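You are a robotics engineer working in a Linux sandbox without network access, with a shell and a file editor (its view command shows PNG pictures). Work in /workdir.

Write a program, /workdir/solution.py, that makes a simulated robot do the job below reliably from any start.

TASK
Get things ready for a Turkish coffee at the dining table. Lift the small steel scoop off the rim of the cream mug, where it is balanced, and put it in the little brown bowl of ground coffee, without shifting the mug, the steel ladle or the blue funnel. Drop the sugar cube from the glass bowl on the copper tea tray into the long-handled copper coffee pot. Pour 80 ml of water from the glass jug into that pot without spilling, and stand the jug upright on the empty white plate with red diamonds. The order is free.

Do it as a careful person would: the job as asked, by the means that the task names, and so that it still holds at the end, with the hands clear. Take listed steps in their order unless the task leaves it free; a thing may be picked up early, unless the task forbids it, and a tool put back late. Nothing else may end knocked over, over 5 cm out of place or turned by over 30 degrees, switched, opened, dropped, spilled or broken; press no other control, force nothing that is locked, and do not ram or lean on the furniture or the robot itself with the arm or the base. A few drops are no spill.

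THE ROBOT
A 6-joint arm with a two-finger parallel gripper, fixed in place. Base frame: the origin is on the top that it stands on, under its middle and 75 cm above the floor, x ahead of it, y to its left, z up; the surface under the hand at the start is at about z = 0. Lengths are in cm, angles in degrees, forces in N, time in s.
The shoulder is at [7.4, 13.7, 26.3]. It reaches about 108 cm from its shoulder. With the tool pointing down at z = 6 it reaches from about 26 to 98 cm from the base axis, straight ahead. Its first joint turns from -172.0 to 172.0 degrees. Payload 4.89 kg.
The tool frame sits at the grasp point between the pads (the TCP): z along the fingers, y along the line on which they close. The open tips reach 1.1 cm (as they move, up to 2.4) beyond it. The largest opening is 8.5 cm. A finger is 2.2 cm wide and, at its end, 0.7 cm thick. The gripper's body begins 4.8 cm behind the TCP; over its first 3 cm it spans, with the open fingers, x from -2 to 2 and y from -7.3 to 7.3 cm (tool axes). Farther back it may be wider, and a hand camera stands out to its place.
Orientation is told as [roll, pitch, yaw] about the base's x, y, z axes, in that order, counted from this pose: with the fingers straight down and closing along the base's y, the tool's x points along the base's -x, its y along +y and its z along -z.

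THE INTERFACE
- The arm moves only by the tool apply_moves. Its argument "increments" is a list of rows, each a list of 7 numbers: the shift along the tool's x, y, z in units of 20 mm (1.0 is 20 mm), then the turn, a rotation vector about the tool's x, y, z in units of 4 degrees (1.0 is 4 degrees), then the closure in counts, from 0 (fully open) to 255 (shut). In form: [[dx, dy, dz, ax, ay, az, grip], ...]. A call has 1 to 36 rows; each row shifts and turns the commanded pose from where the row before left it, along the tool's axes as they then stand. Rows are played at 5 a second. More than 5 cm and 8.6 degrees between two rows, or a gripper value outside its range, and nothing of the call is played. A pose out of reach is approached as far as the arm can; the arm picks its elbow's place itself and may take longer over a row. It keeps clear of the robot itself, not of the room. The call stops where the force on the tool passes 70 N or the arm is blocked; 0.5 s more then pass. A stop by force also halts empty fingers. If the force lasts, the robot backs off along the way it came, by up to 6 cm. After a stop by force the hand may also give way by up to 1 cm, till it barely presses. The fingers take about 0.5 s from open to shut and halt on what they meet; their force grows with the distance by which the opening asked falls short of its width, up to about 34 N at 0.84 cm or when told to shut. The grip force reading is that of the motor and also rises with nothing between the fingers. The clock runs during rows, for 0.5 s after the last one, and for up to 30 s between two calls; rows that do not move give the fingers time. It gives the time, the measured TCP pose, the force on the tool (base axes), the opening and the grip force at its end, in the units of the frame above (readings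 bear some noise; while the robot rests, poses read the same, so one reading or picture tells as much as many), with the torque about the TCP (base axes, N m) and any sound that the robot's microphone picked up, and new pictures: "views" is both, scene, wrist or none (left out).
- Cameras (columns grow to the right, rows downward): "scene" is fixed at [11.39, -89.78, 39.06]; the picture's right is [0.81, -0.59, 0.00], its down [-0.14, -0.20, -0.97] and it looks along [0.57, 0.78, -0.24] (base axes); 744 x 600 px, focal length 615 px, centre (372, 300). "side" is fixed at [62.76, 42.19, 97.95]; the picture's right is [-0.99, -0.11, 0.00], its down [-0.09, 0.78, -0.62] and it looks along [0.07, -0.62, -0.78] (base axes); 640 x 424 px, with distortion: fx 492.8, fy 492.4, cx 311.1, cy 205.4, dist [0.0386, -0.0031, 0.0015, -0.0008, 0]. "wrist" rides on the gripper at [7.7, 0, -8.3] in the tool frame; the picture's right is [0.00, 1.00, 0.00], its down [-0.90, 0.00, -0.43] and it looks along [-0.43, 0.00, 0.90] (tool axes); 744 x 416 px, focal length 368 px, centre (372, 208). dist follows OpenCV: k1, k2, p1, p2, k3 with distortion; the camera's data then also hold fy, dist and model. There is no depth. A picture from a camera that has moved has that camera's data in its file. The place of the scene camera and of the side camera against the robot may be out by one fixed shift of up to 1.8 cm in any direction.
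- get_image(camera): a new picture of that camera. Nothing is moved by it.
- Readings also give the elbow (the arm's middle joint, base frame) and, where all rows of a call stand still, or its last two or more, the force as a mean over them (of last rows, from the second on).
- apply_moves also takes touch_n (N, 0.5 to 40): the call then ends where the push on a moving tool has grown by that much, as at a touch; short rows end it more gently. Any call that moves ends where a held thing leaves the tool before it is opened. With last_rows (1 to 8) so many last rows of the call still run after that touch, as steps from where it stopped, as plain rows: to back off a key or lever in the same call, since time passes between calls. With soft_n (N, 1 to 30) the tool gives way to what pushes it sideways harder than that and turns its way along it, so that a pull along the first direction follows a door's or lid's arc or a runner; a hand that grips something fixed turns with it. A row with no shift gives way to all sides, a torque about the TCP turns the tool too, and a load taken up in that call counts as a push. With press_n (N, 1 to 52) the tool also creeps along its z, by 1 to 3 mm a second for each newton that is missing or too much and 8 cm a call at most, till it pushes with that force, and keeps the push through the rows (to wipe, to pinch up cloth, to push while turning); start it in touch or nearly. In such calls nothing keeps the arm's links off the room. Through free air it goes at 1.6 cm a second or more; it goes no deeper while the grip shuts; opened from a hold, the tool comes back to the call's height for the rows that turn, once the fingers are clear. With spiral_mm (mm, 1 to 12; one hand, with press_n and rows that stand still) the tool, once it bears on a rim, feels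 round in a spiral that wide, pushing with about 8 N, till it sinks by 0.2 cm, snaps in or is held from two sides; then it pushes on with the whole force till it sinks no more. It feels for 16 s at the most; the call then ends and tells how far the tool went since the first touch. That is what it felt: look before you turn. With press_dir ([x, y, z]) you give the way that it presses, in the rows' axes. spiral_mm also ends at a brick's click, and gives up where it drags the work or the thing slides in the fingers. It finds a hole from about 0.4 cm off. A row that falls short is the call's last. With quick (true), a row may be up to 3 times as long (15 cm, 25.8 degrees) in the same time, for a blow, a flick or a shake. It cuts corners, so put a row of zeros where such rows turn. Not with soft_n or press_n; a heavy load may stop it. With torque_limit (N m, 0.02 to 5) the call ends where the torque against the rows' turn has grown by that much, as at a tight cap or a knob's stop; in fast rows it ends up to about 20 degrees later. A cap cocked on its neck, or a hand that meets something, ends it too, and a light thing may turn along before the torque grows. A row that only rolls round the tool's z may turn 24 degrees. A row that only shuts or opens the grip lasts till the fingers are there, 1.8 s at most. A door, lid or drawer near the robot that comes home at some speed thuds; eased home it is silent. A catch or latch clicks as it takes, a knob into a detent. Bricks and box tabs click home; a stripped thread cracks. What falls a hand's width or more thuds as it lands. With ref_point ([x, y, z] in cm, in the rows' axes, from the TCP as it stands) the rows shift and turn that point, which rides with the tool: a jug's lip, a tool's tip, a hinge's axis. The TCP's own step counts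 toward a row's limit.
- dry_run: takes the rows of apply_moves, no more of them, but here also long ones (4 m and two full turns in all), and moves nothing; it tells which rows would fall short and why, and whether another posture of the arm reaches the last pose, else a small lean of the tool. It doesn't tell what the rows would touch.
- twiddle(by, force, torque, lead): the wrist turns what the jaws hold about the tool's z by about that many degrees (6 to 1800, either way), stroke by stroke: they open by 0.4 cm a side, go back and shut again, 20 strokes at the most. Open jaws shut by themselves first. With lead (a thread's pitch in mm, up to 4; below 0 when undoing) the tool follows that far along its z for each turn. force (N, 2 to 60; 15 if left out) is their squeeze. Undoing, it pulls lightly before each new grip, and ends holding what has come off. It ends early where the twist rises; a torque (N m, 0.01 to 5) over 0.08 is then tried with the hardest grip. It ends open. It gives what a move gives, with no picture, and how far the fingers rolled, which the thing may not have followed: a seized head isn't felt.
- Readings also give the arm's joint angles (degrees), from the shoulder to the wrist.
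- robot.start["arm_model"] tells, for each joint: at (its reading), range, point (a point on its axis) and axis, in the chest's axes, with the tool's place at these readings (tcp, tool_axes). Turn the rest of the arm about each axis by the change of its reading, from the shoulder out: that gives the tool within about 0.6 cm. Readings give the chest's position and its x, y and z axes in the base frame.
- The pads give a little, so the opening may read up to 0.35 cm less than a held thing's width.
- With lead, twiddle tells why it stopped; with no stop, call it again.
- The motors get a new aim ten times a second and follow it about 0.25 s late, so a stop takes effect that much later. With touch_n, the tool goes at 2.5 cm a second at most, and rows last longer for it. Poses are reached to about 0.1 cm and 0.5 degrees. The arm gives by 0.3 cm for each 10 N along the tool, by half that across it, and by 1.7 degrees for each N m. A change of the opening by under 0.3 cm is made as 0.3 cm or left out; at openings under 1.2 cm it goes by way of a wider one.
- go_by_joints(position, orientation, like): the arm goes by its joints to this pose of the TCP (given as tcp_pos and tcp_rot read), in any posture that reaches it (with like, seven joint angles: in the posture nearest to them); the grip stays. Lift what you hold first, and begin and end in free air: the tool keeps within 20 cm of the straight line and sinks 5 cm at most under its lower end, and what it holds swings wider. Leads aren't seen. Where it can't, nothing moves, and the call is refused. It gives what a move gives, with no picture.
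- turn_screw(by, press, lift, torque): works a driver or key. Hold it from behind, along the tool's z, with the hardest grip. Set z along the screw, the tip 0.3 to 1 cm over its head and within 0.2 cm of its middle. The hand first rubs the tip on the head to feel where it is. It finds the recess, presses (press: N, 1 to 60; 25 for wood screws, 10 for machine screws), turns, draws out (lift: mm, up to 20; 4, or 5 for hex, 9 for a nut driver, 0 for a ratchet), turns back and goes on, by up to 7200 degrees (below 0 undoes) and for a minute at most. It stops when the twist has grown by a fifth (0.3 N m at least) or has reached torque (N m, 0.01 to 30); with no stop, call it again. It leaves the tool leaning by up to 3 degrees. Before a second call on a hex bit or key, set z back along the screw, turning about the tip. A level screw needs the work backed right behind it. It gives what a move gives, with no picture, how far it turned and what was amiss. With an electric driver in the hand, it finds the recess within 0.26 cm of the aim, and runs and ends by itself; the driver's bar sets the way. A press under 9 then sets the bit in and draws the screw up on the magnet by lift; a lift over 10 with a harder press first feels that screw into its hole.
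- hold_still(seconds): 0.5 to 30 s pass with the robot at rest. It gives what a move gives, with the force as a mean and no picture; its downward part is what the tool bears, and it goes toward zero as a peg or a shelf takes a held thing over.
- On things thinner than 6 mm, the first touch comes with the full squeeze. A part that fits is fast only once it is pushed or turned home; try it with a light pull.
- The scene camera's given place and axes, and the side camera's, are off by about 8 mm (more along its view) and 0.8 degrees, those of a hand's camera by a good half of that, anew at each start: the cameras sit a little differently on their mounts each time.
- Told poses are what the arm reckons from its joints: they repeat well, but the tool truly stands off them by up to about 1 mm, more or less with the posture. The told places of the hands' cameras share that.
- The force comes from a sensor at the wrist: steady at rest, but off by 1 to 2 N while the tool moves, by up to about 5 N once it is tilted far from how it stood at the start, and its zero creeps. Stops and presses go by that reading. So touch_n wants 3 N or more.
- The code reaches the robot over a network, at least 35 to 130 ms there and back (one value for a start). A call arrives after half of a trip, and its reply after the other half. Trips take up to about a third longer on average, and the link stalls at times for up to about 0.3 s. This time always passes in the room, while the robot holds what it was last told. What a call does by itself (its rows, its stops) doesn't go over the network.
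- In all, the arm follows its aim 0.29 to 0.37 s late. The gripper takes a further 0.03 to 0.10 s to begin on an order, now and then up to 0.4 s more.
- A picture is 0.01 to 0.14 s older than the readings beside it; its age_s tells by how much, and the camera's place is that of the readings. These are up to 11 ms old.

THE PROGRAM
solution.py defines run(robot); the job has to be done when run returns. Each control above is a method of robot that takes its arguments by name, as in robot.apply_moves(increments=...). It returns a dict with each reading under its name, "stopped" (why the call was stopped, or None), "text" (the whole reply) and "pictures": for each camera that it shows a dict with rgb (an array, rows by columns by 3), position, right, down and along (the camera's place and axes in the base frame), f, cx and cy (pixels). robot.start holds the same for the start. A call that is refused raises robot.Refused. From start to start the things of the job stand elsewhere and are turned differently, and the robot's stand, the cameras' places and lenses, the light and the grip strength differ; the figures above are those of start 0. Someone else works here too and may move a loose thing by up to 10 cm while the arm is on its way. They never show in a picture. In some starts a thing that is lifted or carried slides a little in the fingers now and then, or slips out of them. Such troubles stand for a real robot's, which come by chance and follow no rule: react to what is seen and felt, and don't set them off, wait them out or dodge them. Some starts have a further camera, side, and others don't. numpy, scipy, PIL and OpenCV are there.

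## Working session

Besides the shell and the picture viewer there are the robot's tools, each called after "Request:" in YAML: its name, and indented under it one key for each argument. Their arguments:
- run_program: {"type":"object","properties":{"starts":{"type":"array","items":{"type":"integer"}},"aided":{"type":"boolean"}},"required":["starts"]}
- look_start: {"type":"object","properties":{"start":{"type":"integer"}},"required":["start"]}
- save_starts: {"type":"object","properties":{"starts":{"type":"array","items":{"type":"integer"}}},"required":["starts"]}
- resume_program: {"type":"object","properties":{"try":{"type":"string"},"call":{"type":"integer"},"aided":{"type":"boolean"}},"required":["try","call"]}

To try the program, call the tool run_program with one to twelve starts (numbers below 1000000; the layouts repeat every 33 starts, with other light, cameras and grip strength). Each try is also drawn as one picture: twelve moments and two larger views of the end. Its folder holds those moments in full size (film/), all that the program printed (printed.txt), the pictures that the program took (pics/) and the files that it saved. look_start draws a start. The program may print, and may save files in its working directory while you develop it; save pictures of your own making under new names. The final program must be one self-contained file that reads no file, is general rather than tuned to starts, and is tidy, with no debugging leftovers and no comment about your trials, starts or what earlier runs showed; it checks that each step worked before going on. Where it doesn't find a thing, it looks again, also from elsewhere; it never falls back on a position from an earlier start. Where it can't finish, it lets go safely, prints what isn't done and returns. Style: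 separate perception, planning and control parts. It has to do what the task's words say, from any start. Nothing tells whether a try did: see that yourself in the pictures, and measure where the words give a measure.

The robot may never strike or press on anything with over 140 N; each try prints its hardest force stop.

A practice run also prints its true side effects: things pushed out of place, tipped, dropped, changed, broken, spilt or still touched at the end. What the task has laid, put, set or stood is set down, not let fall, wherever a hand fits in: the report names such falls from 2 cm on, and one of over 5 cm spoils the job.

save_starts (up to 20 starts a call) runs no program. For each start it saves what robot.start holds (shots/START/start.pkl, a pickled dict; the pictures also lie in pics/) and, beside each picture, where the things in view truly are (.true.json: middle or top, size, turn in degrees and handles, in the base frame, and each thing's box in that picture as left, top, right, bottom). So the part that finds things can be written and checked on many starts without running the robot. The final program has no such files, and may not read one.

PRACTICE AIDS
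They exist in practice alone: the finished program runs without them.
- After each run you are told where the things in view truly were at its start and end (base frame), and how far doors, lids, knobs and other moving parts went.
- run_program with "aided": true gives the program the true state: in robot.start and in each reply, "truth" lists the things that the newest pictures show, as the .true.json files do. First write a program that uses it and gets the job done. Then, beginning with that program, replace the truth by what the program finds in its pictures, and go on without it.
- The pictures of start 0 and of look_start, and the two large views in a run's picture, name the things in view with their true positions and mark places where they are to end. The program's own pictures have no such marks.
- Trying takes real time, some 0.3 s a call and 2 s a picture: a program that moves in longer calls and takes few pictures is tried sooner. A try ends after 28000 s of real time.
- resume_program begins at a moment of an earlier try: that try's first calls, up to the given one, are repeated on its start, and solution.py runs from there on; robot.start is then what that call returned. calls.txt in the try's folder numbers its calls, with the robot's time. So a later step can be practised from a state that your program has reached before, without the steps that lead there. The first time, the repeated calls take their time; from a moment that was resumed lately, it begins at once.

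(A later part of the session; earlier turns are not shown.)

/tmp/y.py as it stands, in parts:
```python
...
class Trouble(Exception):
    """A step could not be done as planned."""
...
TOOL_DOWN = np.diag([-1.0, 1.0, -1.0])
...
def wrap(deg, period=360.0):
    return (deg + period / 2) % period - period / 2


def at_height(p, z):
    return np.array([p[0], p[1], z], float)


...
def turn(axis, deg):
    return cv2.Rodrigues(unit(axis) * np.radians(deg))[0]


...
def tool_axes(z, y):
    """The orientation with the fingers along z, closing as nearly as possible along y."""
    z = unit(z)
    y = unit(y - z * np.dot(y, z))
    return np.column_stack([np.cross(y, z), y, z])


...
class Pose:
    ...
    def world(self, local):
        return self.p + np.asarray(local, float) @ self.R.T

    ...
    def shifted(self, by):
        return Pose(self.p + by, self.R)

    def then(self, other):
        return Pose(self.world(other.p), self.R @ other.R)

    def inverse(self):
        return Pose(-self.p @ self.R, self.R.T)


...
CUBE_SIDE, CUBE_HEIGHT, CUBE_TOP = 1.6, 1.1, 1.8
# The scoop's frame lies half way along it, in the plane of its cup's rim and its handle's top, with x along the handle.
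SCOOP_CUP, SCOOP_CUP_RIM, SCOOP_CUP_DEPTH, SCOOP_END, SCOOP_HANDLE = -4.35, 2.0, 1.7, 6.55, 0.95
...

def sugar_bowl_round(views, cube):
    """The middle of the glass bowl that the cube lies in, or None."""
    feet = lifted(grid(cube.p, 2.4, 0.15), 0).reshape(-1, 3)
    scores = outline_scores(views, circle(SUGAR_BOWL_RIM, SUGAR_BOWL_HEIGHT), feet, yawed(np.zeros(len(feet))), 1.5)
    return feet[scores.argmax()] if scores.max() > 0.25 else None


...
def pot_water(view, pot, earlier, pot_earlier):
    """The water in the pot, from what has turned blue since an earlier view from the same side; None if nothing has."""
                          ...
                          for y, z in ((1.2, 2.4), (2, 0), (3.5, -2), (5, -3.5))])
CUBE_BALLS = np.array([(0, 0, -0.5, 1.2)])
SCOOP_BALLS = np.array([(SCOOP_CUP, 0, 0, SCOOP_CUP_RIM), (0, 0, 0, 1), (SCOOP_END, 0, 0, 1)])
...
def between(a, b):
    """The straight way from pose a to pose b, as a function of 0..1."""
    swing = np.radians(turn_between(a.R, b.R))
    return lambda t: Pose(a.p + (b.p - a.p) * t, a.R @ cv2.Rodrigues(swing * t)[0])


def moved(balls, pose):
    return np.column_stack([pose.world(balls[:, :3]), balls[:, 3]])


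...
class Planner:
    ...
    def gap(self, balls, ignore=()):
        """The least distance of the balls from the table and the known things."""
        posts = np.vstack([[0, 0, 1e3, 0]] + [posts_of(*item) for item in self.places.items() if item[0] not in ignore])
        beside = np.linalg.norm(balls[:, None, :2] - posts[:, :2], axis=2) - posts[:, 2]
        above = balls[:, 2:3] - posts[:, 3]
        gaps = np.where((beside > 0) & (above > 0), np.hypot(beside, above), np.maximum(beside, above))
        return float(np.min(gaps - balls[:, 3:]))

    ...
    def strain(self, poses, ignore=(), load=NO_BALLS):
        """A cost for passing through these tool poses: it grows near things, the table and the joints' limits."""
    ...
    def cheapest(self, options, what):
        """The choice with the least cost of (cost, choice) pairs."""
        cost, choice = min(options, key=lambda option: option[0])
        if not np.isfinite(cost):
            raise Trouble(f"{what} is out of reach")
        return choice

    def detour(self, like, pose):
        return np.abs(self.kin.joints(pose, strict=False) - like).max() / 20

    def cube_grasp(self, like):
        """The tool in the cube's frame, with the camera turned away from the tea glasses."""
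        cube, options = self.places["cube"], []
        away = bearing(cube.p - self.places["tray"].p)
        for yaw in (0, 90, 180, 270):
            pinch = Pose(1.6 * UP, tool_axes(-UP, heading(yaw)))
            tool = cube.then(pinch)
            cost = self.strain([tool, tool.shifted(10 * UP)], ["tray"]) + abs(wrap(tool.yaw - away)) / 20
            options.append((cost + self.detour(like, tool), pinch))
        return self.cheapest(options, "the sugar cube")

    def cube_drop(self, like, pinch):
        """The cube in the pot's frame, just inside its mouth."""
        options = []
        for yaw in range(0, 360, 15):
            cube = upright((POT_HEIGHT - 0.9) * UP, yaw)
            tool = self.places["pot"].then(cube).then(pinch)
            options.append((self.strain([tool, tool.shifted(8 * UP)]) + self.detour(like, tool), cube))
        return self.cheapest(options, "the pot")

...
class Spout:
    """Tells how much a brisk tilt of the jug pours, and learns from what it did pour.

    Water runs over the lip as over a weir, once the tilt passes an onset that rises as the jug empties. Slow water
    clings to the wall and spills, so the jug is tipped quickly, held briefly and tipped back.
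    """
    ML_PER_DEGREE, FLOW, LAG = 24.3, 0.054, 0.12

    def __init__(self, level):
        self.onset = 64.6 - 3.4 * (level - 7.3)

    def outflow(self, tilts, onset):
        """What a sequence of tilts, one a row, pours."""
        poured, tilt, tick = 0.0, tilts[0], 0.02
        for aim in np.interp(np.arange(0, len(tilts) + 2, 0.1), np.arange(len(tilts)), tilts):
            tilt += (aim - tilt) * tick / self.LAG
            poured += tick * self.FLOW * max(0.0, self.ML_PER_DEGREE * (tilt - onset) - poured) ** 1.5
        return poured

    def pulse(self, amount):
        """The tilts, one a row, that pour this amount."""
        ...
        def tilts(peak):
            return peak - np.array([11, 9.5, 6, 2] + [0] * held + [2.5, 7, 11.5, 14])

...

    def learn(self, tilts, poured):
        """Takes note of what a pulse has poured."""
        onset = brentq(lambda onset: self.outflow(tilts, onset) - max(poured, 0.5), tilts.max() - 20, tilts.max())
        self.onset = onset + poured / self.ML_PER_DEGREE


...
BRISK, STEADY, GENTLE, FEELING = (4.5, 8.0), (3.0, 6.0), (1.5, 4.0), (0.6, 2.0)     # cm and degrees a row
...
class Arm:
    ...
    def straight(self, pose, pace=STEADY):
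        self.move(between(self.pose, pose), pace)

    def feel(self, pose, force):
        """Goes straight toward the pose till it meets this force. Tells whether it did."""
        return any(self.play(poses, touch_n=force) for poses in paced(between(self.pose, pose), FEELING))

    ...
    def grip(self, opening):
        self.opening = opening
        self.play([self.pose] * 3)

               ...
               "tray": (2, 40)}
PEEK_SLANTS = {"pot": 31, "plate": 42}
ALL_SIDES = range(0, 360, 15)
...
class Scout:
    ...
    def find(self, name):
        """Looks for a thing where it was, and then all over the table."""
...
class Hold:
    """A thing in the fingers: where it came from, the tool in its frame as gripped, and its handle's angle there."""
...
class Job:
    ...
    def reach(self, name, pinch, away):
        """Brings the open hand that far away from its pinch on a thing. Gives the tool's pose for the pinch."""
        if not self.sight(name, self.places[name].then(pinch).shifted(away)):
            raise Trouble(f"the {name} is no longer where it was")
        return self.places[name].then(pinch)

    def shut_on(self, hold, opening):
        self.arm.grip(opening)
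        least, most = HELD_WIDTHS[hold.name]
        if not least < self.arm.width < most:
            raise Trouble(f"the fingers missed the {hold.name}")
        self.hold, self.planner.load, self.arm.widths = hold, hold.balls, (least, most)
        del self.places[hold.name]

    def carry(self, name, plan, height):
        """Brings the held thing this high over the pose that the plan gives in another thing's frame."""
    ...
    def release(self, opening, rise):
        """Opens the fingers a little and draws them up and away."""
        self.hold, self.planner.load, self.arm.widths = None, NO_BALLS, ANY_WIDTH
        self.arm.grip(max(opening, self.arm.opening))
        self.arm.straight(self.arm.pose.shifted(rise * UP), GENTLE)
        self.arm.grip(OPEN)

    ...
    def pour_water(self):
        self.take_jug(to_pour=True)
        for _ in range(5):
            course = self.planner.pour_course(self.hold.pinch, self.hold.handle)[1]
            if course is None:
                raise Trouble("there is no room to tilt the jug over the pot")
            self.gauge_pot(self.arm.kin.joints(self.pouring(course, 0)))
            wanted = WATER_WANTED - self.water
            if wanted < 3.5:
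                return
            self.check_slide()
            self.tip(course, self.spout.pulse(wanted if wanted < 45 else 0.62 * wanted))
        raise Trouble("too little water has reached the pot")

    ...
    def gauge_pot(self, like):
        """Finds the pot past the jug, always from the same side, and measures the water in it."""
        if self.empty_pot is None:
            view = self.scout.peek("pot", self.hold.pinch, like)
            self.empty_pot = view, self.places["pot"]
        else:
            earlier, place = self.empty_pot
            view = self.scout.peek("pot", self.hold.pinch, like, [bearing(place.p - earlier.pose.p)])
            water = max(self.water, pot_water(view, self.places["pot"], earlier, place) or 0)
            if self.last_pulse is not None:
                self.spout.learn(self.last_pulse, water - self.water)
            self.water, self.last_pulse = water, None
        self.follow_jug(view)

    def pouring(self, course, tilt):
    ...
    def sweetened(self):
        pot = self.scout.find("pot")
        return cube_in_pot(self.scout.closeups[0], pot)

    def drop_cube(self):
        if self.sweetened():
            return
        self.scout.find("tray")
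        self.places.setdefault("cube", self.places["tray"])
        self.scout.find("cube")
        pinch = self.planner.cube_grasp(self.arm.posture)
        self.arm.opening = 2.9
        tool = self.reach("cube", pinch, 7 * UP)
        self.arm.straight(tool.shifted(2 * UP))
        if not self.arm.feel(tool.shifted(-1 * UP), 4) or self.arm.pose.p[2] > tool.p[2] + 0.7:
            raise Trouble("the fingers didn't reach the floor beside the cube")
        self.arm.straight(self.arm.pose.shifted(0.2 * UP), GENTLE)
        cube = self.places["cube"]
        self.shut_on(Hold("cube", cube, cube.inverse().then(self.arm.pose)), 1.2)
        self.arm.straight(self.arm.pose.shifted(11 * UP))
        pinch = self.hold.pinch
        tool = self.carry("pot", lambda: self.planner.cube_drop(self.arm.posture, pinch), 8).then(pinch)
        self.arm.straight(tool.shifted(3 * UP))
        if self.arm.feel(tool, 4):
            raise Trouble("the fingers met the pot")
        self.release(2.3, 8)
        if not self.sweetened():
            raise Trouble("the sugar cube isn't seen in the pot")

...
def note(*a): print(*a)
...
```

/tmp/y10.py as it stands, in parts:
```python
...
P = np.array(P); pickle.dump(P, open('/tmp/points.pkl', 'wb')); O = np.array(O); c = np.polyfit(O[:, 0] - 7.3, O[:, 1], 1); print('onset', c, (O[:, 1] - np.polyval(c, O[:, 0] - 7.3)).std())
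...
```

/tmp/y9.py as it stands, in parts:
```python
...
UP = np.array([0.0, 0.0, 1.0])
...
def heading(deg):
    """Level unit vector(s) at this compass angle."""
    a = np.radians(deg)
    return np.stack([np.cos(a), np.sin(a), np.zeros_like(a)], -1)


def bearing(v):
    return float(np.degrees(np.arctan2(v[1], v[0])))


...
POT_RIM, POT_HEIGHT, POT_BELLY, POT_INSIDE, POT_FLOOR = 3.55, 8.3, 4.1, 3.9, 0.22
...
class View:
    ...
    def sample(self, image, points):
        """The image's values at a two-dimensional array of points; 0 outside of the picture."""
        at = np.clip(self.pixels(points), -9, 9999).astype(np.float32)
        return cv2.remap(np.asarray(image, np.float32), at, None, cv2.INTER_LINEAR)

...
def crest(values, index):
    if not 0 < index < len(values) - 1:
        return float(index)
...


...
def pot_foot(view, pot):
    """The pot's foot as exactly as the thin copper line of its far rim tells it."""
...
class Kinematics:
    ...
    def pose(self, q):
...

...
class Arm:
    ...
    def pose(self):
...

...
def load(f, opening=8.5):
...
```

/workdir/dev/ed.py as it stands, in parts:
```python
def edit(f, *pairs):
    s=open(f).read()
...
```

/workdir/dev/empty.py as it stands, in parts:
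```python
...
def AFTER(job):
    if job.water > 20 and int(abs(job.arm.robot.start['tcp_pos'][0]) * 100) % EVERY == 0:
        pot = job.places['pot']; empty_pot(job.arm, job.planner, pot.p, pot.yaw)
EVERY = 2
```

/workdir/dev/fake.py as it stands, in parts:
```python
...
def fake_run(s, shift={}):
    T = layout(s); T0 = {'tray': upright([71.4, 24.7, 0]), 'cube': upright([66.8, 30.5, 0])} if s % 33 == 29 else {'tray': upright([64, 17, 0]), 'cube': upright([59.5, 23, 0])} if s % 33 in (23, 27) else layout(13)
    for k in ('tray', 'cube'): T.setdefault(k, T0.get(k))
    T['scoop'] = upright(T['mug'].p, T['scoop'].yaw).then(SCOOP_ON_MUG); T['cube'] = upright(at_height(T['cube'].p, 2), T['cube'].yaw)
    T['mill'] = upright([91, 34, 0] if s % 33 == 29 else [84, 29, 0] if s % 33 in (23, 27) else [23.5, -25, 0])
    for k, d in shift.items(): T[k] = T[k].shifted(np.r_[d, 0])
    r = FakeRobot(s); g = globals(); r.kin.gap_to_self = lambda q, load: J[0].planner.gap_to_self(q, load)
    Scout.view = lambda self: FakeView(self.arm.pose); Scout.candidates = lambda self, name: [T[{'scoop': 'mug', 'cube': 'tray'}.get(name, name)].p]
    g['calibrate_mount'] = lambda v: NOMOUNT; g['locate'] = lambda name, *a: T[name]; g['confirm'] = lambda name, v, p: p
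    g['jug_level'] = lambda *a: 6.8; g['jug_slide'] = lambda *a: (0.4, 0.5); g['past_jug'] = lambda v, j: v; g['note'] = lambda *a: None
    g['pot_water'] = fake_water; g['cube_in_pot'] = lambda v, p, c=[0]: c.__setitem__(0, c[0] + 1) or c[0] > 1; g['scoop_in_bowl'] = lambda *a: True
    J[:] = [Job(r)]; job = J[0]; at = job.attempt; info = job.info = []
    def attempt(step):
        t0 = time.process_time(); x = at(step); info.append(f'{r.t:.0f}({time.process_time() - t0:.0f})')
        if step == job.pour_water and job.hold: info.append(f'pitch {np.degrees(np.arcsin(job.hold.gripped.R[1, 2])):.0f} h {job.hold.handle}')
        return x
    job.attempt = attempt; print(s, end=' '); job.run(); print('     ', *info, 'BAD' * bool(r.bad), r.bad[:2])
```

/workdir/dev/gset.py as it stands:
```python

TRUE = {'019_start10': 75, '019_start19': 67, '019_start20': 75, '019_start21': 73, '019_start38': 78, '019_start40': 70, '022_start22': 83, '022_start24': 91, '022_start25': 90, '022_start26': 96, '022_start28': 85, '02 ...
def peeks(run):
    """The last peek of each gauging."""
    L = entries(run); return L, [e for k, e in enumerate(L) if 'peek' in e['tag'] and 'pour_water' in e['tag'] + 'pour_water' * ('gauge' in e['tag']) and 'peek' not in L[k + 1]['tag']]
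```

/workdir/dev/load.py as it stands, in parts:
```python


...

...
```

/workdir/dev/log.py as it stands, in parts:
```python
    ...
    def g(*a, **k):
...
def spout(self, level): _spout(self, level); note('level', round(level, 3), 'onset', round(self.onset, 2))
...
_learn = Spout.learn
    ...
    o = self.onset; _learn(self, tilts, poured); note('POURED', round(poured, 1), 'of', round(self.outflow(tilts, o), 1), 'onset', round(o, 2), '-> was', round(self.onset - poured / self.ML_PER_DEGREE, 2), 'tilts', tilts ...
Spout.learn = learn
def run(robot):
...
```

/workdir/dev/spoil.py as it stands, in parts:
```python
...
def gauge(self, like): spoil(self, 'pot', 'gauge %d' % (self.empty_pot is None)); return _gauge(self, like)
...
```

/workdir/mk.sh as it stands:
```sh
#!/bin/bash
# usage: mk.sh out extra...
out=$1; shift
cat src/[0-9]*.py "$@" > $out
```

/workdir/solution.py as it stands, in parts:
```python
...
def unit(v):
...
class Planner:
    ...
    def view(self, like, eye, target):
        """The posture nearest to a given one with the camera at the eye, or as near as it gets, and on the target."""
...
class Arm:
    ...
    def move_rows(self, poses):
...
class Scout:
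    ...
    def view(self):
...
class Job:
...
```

View /workdir/v/a.png

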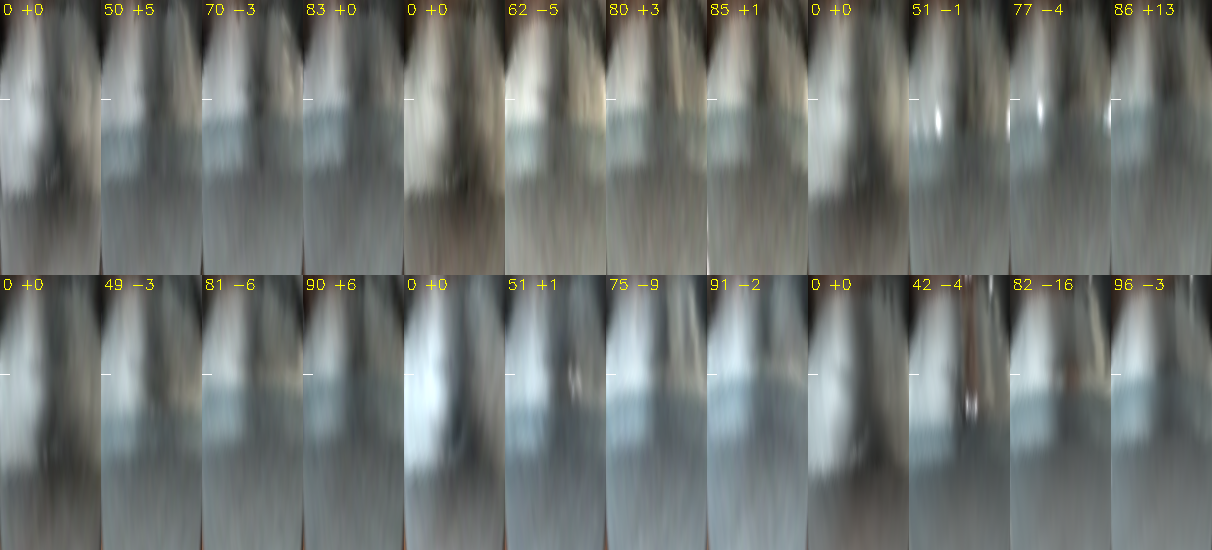

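```bash
cd /workdir; cat > /tmp/x9.py <<'EOF'
D = pickle.load(open('/tmp/gauge.pkl', 'rb')); P = pickle.load(open('/tmp/points.pkl', 'rb')); H = np.arange(-1.0, 4.0, 0.02)
RAD = np.interp(H, POT_INSIDE[:, 1], POT_INSIDE[:, 0]); VOL = cumulative_trapezoid(np.pi * RAD ** 2, H, initial=0); VOL -= np.interp(.28, H, VOL)
def wall(v, f, im, half=40): return v.sample(im, f + RAD[:, None, None] * heading(bearing(f - v.pose.p) + np.linspace(-half, half, 61)) + H[:, None, None] * UP)
def top(r, lo, hi):
    r = r.copy(); r[(H < lo) | (H > hi)] = -9; return H[0] + .02 * crest(r, int(np.argmax(r)))
def G(x, s, o=1): return gaussian_filter1d(x, s / .02, axis=0, order=o)
F = {}
for n, d in enumerate(D):
    pk = d['peek']
    if d['run'] == '022_start22': pk = [pk[k] for k in (0, 1, 2, 4)]
    if d['run'] == '022_start25': pk = [pk[0]] + pk[2:]
    for (va, pa), rest in ((pk[0], pk[1:]), (d['side'][0], d['side'][1:])):
        fa = pot_foot(va, pa)
        for vb, pb in rest:
            fb = pot_foot(vb, pb); w = wall(vb, fb, vb.warmth) - wall(va, fa, va.warmth); lb, la = wall(vb, fb, vb.light), wall(va, fa, va.light)
            z = top(G(w.mean(1), .2), .7, 3.2); lo, hi = z - .4, z + .4; f = {'warm': z}
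            rb = wall(vb, fb, vb.logs[..., 0]); lin = np.exp(lb); wt = np.maximum(0, la[(H > lo) & (H < hi)].mean(0) - np.median(la[(H > lo) & (H < hi)].mean(0)))
            for s in (.06, .12):
                f[f'abs {s}'] = top(np.abs(G(lb, s)).mean(1), lo, hi); f[f'pos {s}'] = top(np.maximum(0, G(lb, s)).mean(1), lo, hi)
                f[f'mean {s}'] = top(G(lb, s).mean(1), lo, hi); f[f'red {s}'] = top(G(rb, s).mean(1), lo, hi); f[f'lin {s}'] = top(G(lin, s).mean(1), lo, hi)
                f[f'median {s}'] = top(np.sort(G(rb, s), 1)[:, 25:-6].mean(1), lo, hi); f[f'bright {s}'] = top(G(lb, s) @ wt, lo, hi); f[f'brightdiff {s}'] = top(G(lb - la, s) @ wt, lo, hi)
                f[f'dip {s}'] = top(G(lb, s + .08, 2).mean(1), lo - .2, hi - .2)
            wt = np.maximum(0, G(la, .15)[(H > -.3) & (H < .6)].max(0)) ** 2
            ea = top(G(la, .12) @ wt, -.5, .7); eb = top(G(lb, .12) @ wt, 0, z - .5); f['floor shift'] = eb - ea; f['floor'] = eb
            for k, x in f.items(): F.setdefault(k, []).append(x)
pickle.dump(F, open('/tmp/F.pkl', 'wb'))
for k, x in F.items():
    x = np.array(x); z = np.interp(P[:, 1], VOL, H); s = ''
    for kind in (0, 1):
        m = P[:, 0] == kind; c = np.polyfit(z[m], x[m], 1); res = (x[m] - np.polyval(c, z[m])) / c[0] * 45
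        s += f' | gain {c[0]:5.2f} at2.0 {np.polyval(c, 2.0):5.2f} sd {res.std():4.1f} max {np.abs(res).max():4.0f}'
    print(f'{k:16s}', s)
EOF
./mk.sh /tmp/y9.py dev/truth.py dev/load.py dev/logs.py dev/gset.py /tmp/x9.py && python3 /tmp/y9.py
```

```text
warm              | gain  1.03 at2.0  2.01 sd  4.7 max   14 | gain  0.84 at2.0  1.98 sd  2.7 max    4
abs 0.06          | gain  0.90 at2.0  1.92 sd  5.2 max   14 | gain  0.90 at2.0  1.97 sd  2.6 max    5
pos 0.06          | gain  0.90 at2.0  1.91 sd  5.0 max   14 | gain  0.90 at2.0  1.97 sd  2.6 max    5
mean 0.06         | gain  0.89 at2.0  1.90 sd  5.0 max   13 | gain  0.89 at2.0  1.97 sd  2.6 max    5
red 0.06          | gain  0.90 at2.0  1.91 sd  5.0 max   13 | gain  1.03 at2.0  1.96 sd  2.4 max    4
lin 0.06          | gain  0.90 at2.0  1.93 sd  4.6 max   15 | gain  0.89 at2.0  2.01 sd  2.6 max    5
median 0.06       | gain  0.92 at2.0  1.92 sd  4.6 max   12 | gain  1.21 at2.0  1.93 sd  2.8 max    5
bright 0.06       | gain  0.93 at2.0  1.91 sd  4.7 max   13 | gain  0.90 at2.0  1.96 sd  2.3 max    4
brightdiff 0.06   | gain  0.95 at2.0  1.95 sd  4.2 max    9 | gain  0.89 at2.0  1.98 sd  2.8 max    5
dip 0.06          | gain  0.79 at2.0  1.64 sd  4.7 max   13 | gain  0.69 at2.0  1.54 sd  4.9 max   11
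abs 0.12          | gain  0.90 at2.0  1.93 sd  4.4 max   11 | gain  0.95 at2.0  1.97 sd  2.4 max    4
pos 0.12          | gain  0.89 at2.0  1.92 sd  4.4 max   11 | gain  0.95 at2.0  1.97 sd  2.4 max    4
mean 0.12         | gain  0.89 at2.0  1.91 sd  4.5 max   12 | gain  0.95 at2.0  1.97 sd  2.4 max    4
red 0.12          | gain  0.90 at2.0  1.92 sd  4.5 max   12 | gain  0.95 at2.0  1.97 sd  2.4 max    4
lin 0.12          | gain  0.90 at2.0  1.94 sd  4.3 max   11 | gain  0.93 at2.0  2.00 sd  2.6 max    4
median 0.12       | gain  0.92 at2.0  1.92 sd  4.2 max   11 | gain  0.96 at2.0  1.97 sd  2.3 max    4
bright 0.12       | gain  0.92 at2.0  1.92 sd  4.3 max   11 | gain  0.93 at2.0  1.96 sd  2.3 max    4
brightdiff 0.12   | gain  0.93 at2.0  1.96 sd  4.4 max   10 | gain  0.89 at2.0  1.98 sd  2.9 max    5
dip 0.12          | gain  0.80 at2.0  1.63 sd  4.6 max   12 | gain  0.68 at2.0  1.57 sd  3.0 max    5
floor shift       | gain  0.36 at2.0  0.52 sd  3.3 max    8 | gain  0.29 at2.0  0.53 sd  7.1 max   16
floor             | gain  0.36 at2.0  0.67 sd  5.1 max   14 | gain  0.31 at2.0  0.64 sd  4.9 max   10
```

```bash
cd /workdir; cat > /tmp/x4.py <<'EOF'
F = pickle.load(open('/tmp/F.pkl', 'rb')); P = pickle.load(open('/tmp/points.pkl', 'rb')); H = np.arange(-1.0, 4.0, 0.02)
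RAD = np.interp(H, POT_INSIDE[:, 1], POT_INSIDE[:, 0]); VOL = cumulative_trapezoid(np.pi * RAD ** 2, H, initial=0); VOL -= np.interp(.28, H, VOL)
z = np.interp(P[:, 1], VOL, H); m = P[:, 0] == 0; Rr = {}
for k in ('warm', 'median 0.12', 'brightdiff 0.06', 'floor shift', 'floor'):
    x = np.array(F[k]); c = np.polyfit(z[m], x[m], 1); Rr[k] = (x[m] - np.polyval(c, z[m])) / c[0] * 45; print(k, c.round(3), Rr[k].round().astype(int))
print(P[m, 4].astype(int)); print(P[m, 1].round().astype(int)); print(np.corrcoef(list(Rr.values())).round(2))
print((Rr['warm'] + Rr['floor shift']).std() / 2, (Rr['median 0.12'] + Rr['floor shift']).std() / 2)
EOF
./mk.sh /tmp/y.py dev/truth.py dev/load.py dev/logs.py /tmp/x4.py; python3 /tmp/y.py | cut -c1-200
```

```text
warm [ 1.032 -0.051] [  1   5  -1   1   2   1   4   0  -1   3  -5   5  -7  -1   5   0   1  -4
   3   2   0   1  12  -2  -6   5   2  -8  -2  -1 -14  -2]
median 0.12 [0.915 0.093] [  3   5   0   0   3   0   3   1  -2   4  -7   9  -6   0   7   0   3  -2
   3   2  -3  -6   1  -1  -2   6   2  -7   1  -5 -11  -2]
brightdiff 0.06 [0.955 0.044] [ 4  7  2  2  2 -4  2  1 -5  2 -6  9 -6  1  7  0  2 -2  3  2 -2 -5  1 -2
  1  3  3 -1  2 -8 -8 -6]
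floor shift [ 0.363 -0.21 ] [-2  4  0  0  1  3  3  3  2  5 -1  1 -1  1  5 -2  0 -6 -3 -3  0  3  6 -3
 -2  0  2 -1  3 -7 -8 -4]
floor [ 0.362 -0.05 ] [  7  12   0   0  -1   0   0   0  -1   3   2   4  -6  -4   5  -1   1  -1
   2   2  -3   0   3   1   2   4   2  -1   3 -13 -14 -10]
[ 0  0  1  1  2  2  2  3  3  3  4  4  5  5  6  6  6  7  7  7  8  8  8  9
  9  9 10 10 10 11 11 11]
[55 67 53 70 51 66 73 49 69 75 62 75 67 78 50 70 83 62 80 85 51 77 86 49
 81 90 51 75 91 42 82 96]
[[1.   0.78 0.63 0.65 0.59]
 [0.78 1.   0.9  0.52 0.7 ]
 [0.63 0.9  1.   0.51 0.78]
 [0.65 0.52 0.51 1.   0.6 ]
 [0.59 0.7  0.78 0.6  1.  ]]
3.6788904415467885 3.312899149503568
```

```bash
cd /workdir; cat > /tmp/e.py <<'EOF'
import sys; sys.path.insert(0,'dev'); from ed import *
f = 'src/50_plan.py'
edit(f, '''    ML_PER_DEGREE, FLOW, LAG = 24.3, 0.054, 0.12

    def __init__(self, level):
        self.onset = 64.6 - 3.4 * (level - 7.3)
''', '''    ML_PER_DEGREE, FLOW, LAG = 24.3, 0.054, 0.12
    FIRST_DOUBT, PULSE_DOUBT, GAUGE_DOUBT = 7.0 ** 2, 2.5 ** 2, 4.0 ** 2        # variances of a volume

    def __init__(self, level):
        self.onset = 64.65 - 3.75 * (level - 7.3)
        self.doubt = self.FIRST_DOUBT
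''')
between(f, "    def learn(self, tilts, poured):", None, '''    def learn(self, tilts, gauged):
        """Gives what a pulse has poured, by weighing what was gauged against what was expected, and takes note."""
        surprise = gauged - self.outflow(tilts, self.onset)
        doubt = max(self.doubt, (surprise / 2) ** 2)
        trust = doubt / (doubt + self.GAUGE_DOUBT)
        poured = float(np.clip(gauged - (1 - trust) * surprise, 0.5, 200))
        onset = brentq(lambda onset: self.outflow(tilts, onset) - poured, tilts.max() - 25, tilts.max())
        self.onset, self.doubt = onset + poured / self.ML_PER_DEGREE, (1 - trust) * doubt + self.PULSE_DOUBT
        return poured
''')
between(f, "    def cube_grasp(self, like):", "    def cube_drop", '''    def cube_grasp(self, like):
        """The tool in the cube's frame, upright and square to it if there is room, the camera away from the glasses."""
        cube, options = self.places["cube"], []
        away = bearing(cube.p - self.places["tray"].p)
        for yaw, askew, lean in product((0, 90, 180, 270), (0, 25, -25), (0, 15, -15, 30, -30)):
            R = turn(heading(yaw + askew), lean) @ tool_axes(-UP, heading(yaw + askew))
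            pinch = Pose((1.1 * abs(R[2, 0]) - 0.7) * UP - 2.3 * R[:, 2], R)
            tool = cube.then(pinch)
            room = self.gap(moved(PARTED_FINGERS, tool), ["tray", "plate"])
            cost = self.strain([tool, tool.shifted(10 * UP)], ["tray"]) + 20 * max(0, 1 - room) ** 2
            cost += abs(askew) / 4 + abs(lean) / 2 + abs(wrap(tool.yaw - away)) / 20
            options.append((cost + self.detour(like, tool), pinch))
        return self.cheapest(options, "the sugar cube")

''')
edit(f, "CUBE_BALLS = np", "PARTED_FINGERS = np.array([(0, side * y, z, r) for side in (1, -1) for y, z, r in ((1.5, 1.3, 1), (2.7, -2, 1.7))])\nCUBE_PINCH = Pose(1.4 * UP, TOOL_DOWN)\nCUBE_BALLS = np")
edit(f, '''    def cube_drop(self, like, pinch):''', '''    def cube_drop(self, like):''', '''self.places["pot"].then(cube).then(pinch)''', '''self.places["pot"].then(cube).then(CUBE_PINCH)''')
f = 'src/70_job.py'
edit(f, 'PEEK_SLANTS = {"pot": 31,', 'PEEK_SLANTS = {"pot": 37,', '''            water = max(self.water, pot_water(view, self.places["pot"], earlier, place) or 0)
            if self.last_pulse is not None:
                self.spout.learn(self.last_pulse, water - self.water)
            self.water, self.last_pulse = water, None
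''', '''            if self.last_pulse is not None:
                gauged = pot_water(view, self.places["pot"], earlier, place) or 0
                self.water += self.spout.learn(self.last_pulse, gauged - self.water)
                self.last_pulse = None
''', "if wanted < 3.5:", "if wanted < 4:")
between(f, "    def drop_cube(self):", "    # The scoop", '''    def straddle_cube(self, tool):
        """With a finger on each side of the cube, feels for what it lies on."""
        if not self.arm.feel(tool.shifted(-1 * UP), 4) or self.arm.pose.p[2] > tool.p[2] + 0.7:
            raise Trouble("the fingers didn't reach the floor beside the cube")
        self.arm.straight(self.arm.pose.shifted(0.15 * UP), GENTLE)

    def take_cube(self):
        """Pinches the cube low down. In its bowl, the fingers get that deep only once it is moved to the middle."""
        self.scout.find("tray")
        self.places.setdefault("cube", self.places["tray"])
        middle = sugar_bowl_round(self.scout.find("cube"), self.scout.closeups)
        self.arm.opening = 2.9
        tool = self.reach("cube", self.planner.cube_grasp(self.arm.posture), 7 * UP)
        self.arm.straight(tool.shifted(2 * UP))
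        self.straddle_cube(tool)
        if middle is not None:
            inward = at_height(middle - self.places["cube"].p, 0)
            self.arm.grip(1.2)
            self.arm.straight(self.arm.pose.shifted(inward + 0.2 * UP), GENTLE)
            self.arm.grip(2.4)
            self.straddle_cube(tool.shifted(inward))
        self.shut_on(Hold("cube", self.arm.pose.then(CUBE_PINCH.inverse()), CUBE_PINCH), 1.2)
        self.arm.straight(self.arm.pose.shifted(11 * UP))

    def drop_cube(self):
        if self.sweetened():
            return
        self.take_cube()
        tool = self.carry("pot", lambda: self.planner.cube_drop(self.arm.posture), 8).then(CUBE_PINCH)
        self.arm.straight(tool.shifted(3 * UP))
        if self.arm.feel(tool, 4):
            raise Trouble("the fingers met the pot")
        self.release(2.3, 8)
        if not self.sweetened():
            raise Trouble("the sugar cube isn't seen in the pot")

''')
edit('src/34_locate.py', "def sugar_bowl_round(views, cube):", "def sugar_bowl_round(cube, views):")
edit('dev/fake.py', "g['scoop_in_bowl'] = lambda *a: True", "g['scoop_in_bowl'] = lambda *a: True; g['sugar_bowl_round'] = lambda c, v: c.world([.9, .8, 0])")
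between('dev/log.py', "def learn(self, tilts, poured):", "Spout.learn = learn", '''def learn(self, tilts, gauged):
    o = self.onset; w = JOB[0].water; poured = _learn(self, tilts, gauged); note('POURED', round(poured, 1), 'gauged', round(gauged, 1), 'total gauge', round(w + gauged, 1), 'expected', round(self.outflow(tilts, o), 1), 'onset', round(o, 2), '-> was', round(self.onset - poured / self.ML_PER_DEGREE, 2), 'tilts', tilts.round(2).tolist()); return poured
''')
edit('dev/empty.py', "if job.water > 20 and int(abs(job.arm.robot.start['tcp_pos'][0]) * 100) % EVERY == 0:", "if job.water > 20 and job.arm.robot.start.get('truth'):")
EOF
python3 /tmp/e.py; grep -n "" src/50_plan.py | tail -12;  echo 'for s in eval(sys.argv[1]): fake_run(s)' > /tmp/x4.py; ./mk.sh /tmp/y.py dev/truth.py dev/load.py dev/fake.py /tmp/x4.py; (python3 /tmp/y.py "range(0,33,2)" | uniq > /tmp/o1.txt &  python3 /tmp/y.py "range(1,33,2)" | uniq > /tmp/o2.txt; wait); cat /tmp/o1.txt /tmp/o2.txt | paste - - | cut -c1-200
```

```text
318:        peak = brentq(lambda peak: self.outflow(tilts(peak), self.onset) - amount, self.onset, self.onset + 10)
319:        return tilts(peak)
320:
321:    def learn(self, tilts, gauged):
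322:        """Gives what a pulse has poured, by weighing what was gauged against what was expected, and takes note."""
323:        surprise = gauged - self.outflow(tilts, self.onset)
324:        doubt = max(self.doubt, (surprise / 2) ** 2)
325:        trust = doubt / (doubt + self.GAUGE_DOUBT)
326:        poured = float(np.clip(gauged - (1 - trust) * surprise, 0.5, 200))
327:        onset = brentq(lambda onset: self.outflow(tilts, onset) - poured, tilts.max() - 25, tilts.max())
328:        self.onset, self.doubt = onset + poured / self.ML_PER_DEGREE, (1 - trust) * doubt + self.PULSE_DOUBT
329:        return poured
0 All done, with 80 ml in the pot.	      49(1) px 138/122 d0.5 px 138/122 d0.5 115(3) pitch 0 h -54 132(0) 179(1) 223(1)  []
2 All done, with 80 ml in the pot.	      49(1) px 101/155 d0.5 px 101/155 d0.5 112(2) pitch 0 h -54 130(0) 177(1) 217(1)  []
4 All done, with 80 ml in the pot.	      44(1) px 138/122 d0.5 px 138/122 d0.5 117(2) pitch 0 h -54 134(0) 181(1) 223(1)  []
6 All done, with 80 ml in the pot.	      47(1) px 101/155 d0.5 px 101/155 d0.5 114(3) pitch 0 h -54 131(0) 178(1) 218(1)  []
8 All done, with 80 ml in the pot.	      46(1) px 101/155 d0.5 px 101/155 d0.5 110(3) pitch 0 h -54 127(0) 174(1) 214(1)  []
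10 All done, with 80 ml in the pot.	      44(1) px 138/122 d0.5 px 138/122 d0.5 105(3) pitch 0 h -90 123(1) 169(2) 210(1)  []
12 All done, with 80 ml in the pot.	      50(1) px 101/155 d0.5 px 101/155 d0.5 112(2) pitch 0 h -54 128(0) 174(2) 218(1)  []
14 All done, with 80 ml in the pot.	      44(1) px 138/122 d0.5 px 138/122 d0.5 103(3) pitch 0 h -54 121(0) 167(1) 211(1)  []
16 All done, with 80 ml in the pot.	      47(1) px 138/122 d0.5 px 138/122 d0.5 112(3) pitch 0 h -54 131(0) 178(1) 218(1)  []
18 All done, with 80 ml in the pot.	      47(1) px 138/122 d0.5 px 138/122 d0.5 115(3) pitch 0 h -54 132(0) 179(1) 219(1)  []
20 All done, with 80 ml in the pot.	      49(1) px 138/122 d0.5 px 138/122 d0.5 111(4) pitch 0 h -54 129(0) 175(1) 215(1)  []
22 All done, with 80 ml in the pot.	      46(1) px 138/122 d0.5 px 138/122 d0.5 111(2) pitch 0 h -54 128(0) 175(1) 219(1)  []
24 All done, with 80 ml in the pot.	      51(1) px 138/122 d0.5 px 138/122 d0.5 115(2) pitch 0 h -54 133(0) 180(1) 220(1)  []
26 All done, with 80 ml in the pot.	      51(1) px 101/155 d0.5 px 101/155 d0.5 112(2) pitch 0 h -54 129(0) 176(1) 215(1)  []
28 All done, with 80 ml in the pot.	      44(1) px 138/122 d0.5 px 138/122 d0.5 103(2) pitch 0 h -54 120(0) 166(1) 207(1)  []
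30 All done, with 80 ml in the pot.	      46(1) px 138/122 d0.5 px 138/122 d0.5 113(2) pitch 0 h -54 130(0) 177(1) 217(1)  []
32 All done, with 80 ml in the pot.	      45(1) px 138/122 d0.5 px 138/122 d0.5 107(3) pitch 0 h -54 124(0) 171(1) 210(1)  []
1 All done, with 80 ml in the pot.	      46(1) px 138/122 d0.5 px 138/122 d0.5 107(3) pitch 0 h -54 125(0) 173(1) 213(1)  []
3 All done, with 80 ml in the pot.	      45(1) px 138/122 d0.5 px 138/122 d0.5 115(2) pitch 0 h -90 132(0) 179(1) 226(1)  []
5 All done, with 80 ml in the pot.	      46(1) px 138/122 d0.5 px 138/122 d0.5 112(2) pitch 0 h -54 129(0) 176(1) 210(1)  []
7 All done, with 80 ml in the pot.	      42(1) px 138/122 d0.5 px 138/122 d0.5 104(2) pitch 0 h -54 121(0) 168(1) 213(1)  []
9 All done, with 80 ml in the pot.	      51(1) px 138/122 d0.5 px 138/122 d0.5 115(2) pitch 0 h -54 132(0) 179(1) 219(1)  []
11 All done, with 80 ml in the pot.	      47(1) px 138/122 d0.5 px 138/122 d0.5 113(2) pitch 0 h -54 131(0) 179(1) 219(1)  []
13 All done, with 80 ml in the pot.	      47(1) px 138/122 d0.5 px 138/122 d0.5 112(3) pitch 0 h -54 129(0) 176(1) 217(1)  []
15 All done, with 80 ml in the pot.	      42(1) px 138/122 d0.5 px 138/122 d0.5 103(3) pitch 0 h -54 120(0) 166(1) 208(1)  []
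17 All done, with 80 ml in the pot.	      49(1) px 138/122 d0.5 px 138/122 d0.5 114(3) pitch 0 h -54 131(0) 178(1) 219(1)  []
19 All done, with 80 ml in the pot.	      45(1) px 138/122 d0.5 px 138/122 d0.5 109(2) pitch 0 h -54 127(0) 173(1) 219(1)  []
21 All done, with 80 ml in the pot.	      43(1) px 138/122 d0.5 px 138/122 d0.5 108(2) pitch 0 h -54 125(0) 172(1) 218(1)  []
23 All done, with 80 ml in the pot.	      41(1) px 101/155 d0.5 px 101/155 d0.5 99(2) pitch 0 h -54 118(0) 163(1) 199(1)  []
25 All done, with 80 ml in the pot.	      43(1) px 138/122 d0.5 px 138/122 d0.5 103(3) pitch 0 h -54 121(0) 167(1) 209(1)  []
27 All done, with 80 ml in the pot.	      42(1) px 101/155 d0.5 px 101/155 d0.5 108(3) pitch 0 h -54 126(0) 176(1) 211(1)  []
29 All done, with 80 ml in the pot.	      43(1) px 104/157 d0.5 px 104/157 d0.5 117(3) pitch 13 h -54 136(0) 187(1) 232(1)  []
31 All done, with 80 ml in the pot.	      45(1) px 138/122 d0.5 px 138/122 d0.5 108(3) pitch 0 h -54 125(0) 172(1) 205(1)  []
```

```bash
cd /workdir; cat > dev/extra.py <<'EOF'


_gauge = Job.gauge_pot
def gauge_more(self, like):
    had = self.last_pulse is not None; _gauge(self, like)
    if had and self.arm.robot.start.get('truth'):
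        earlier, place = self.empty_pot; out = []
        for shift in (0.0, 0.45):
            self.arm.move_rows([self.arm.pose.shifted(shift * unit(at_height(self.places['pot'].p - self.arm.pose.p, 0)))] * 6)
            out.append(round(pot_water(self.scout.view(), self.places['pot'], earlier, place) or 0, 1))
        note('AGAIN', out)
Job.gauge_pot = gauge_more
_straddle = Job.straddle_cube
def straddle(self, tool):
    try: _straddle(self, tool)
    finally: note('straddle', self.arm.reading['tcp_pos'], self.arm.width, self.arm.reading['contact_force'])
Job.straddle_cube = straddle
EOF
./mk.sh solution.py dev/truth.py dev/log.py dev/empty.py dev/extra.py; python3 -m pyflakes solution.py 2>/dev/null | head; python3 -c "import solution"
```

```text
(no output)
```

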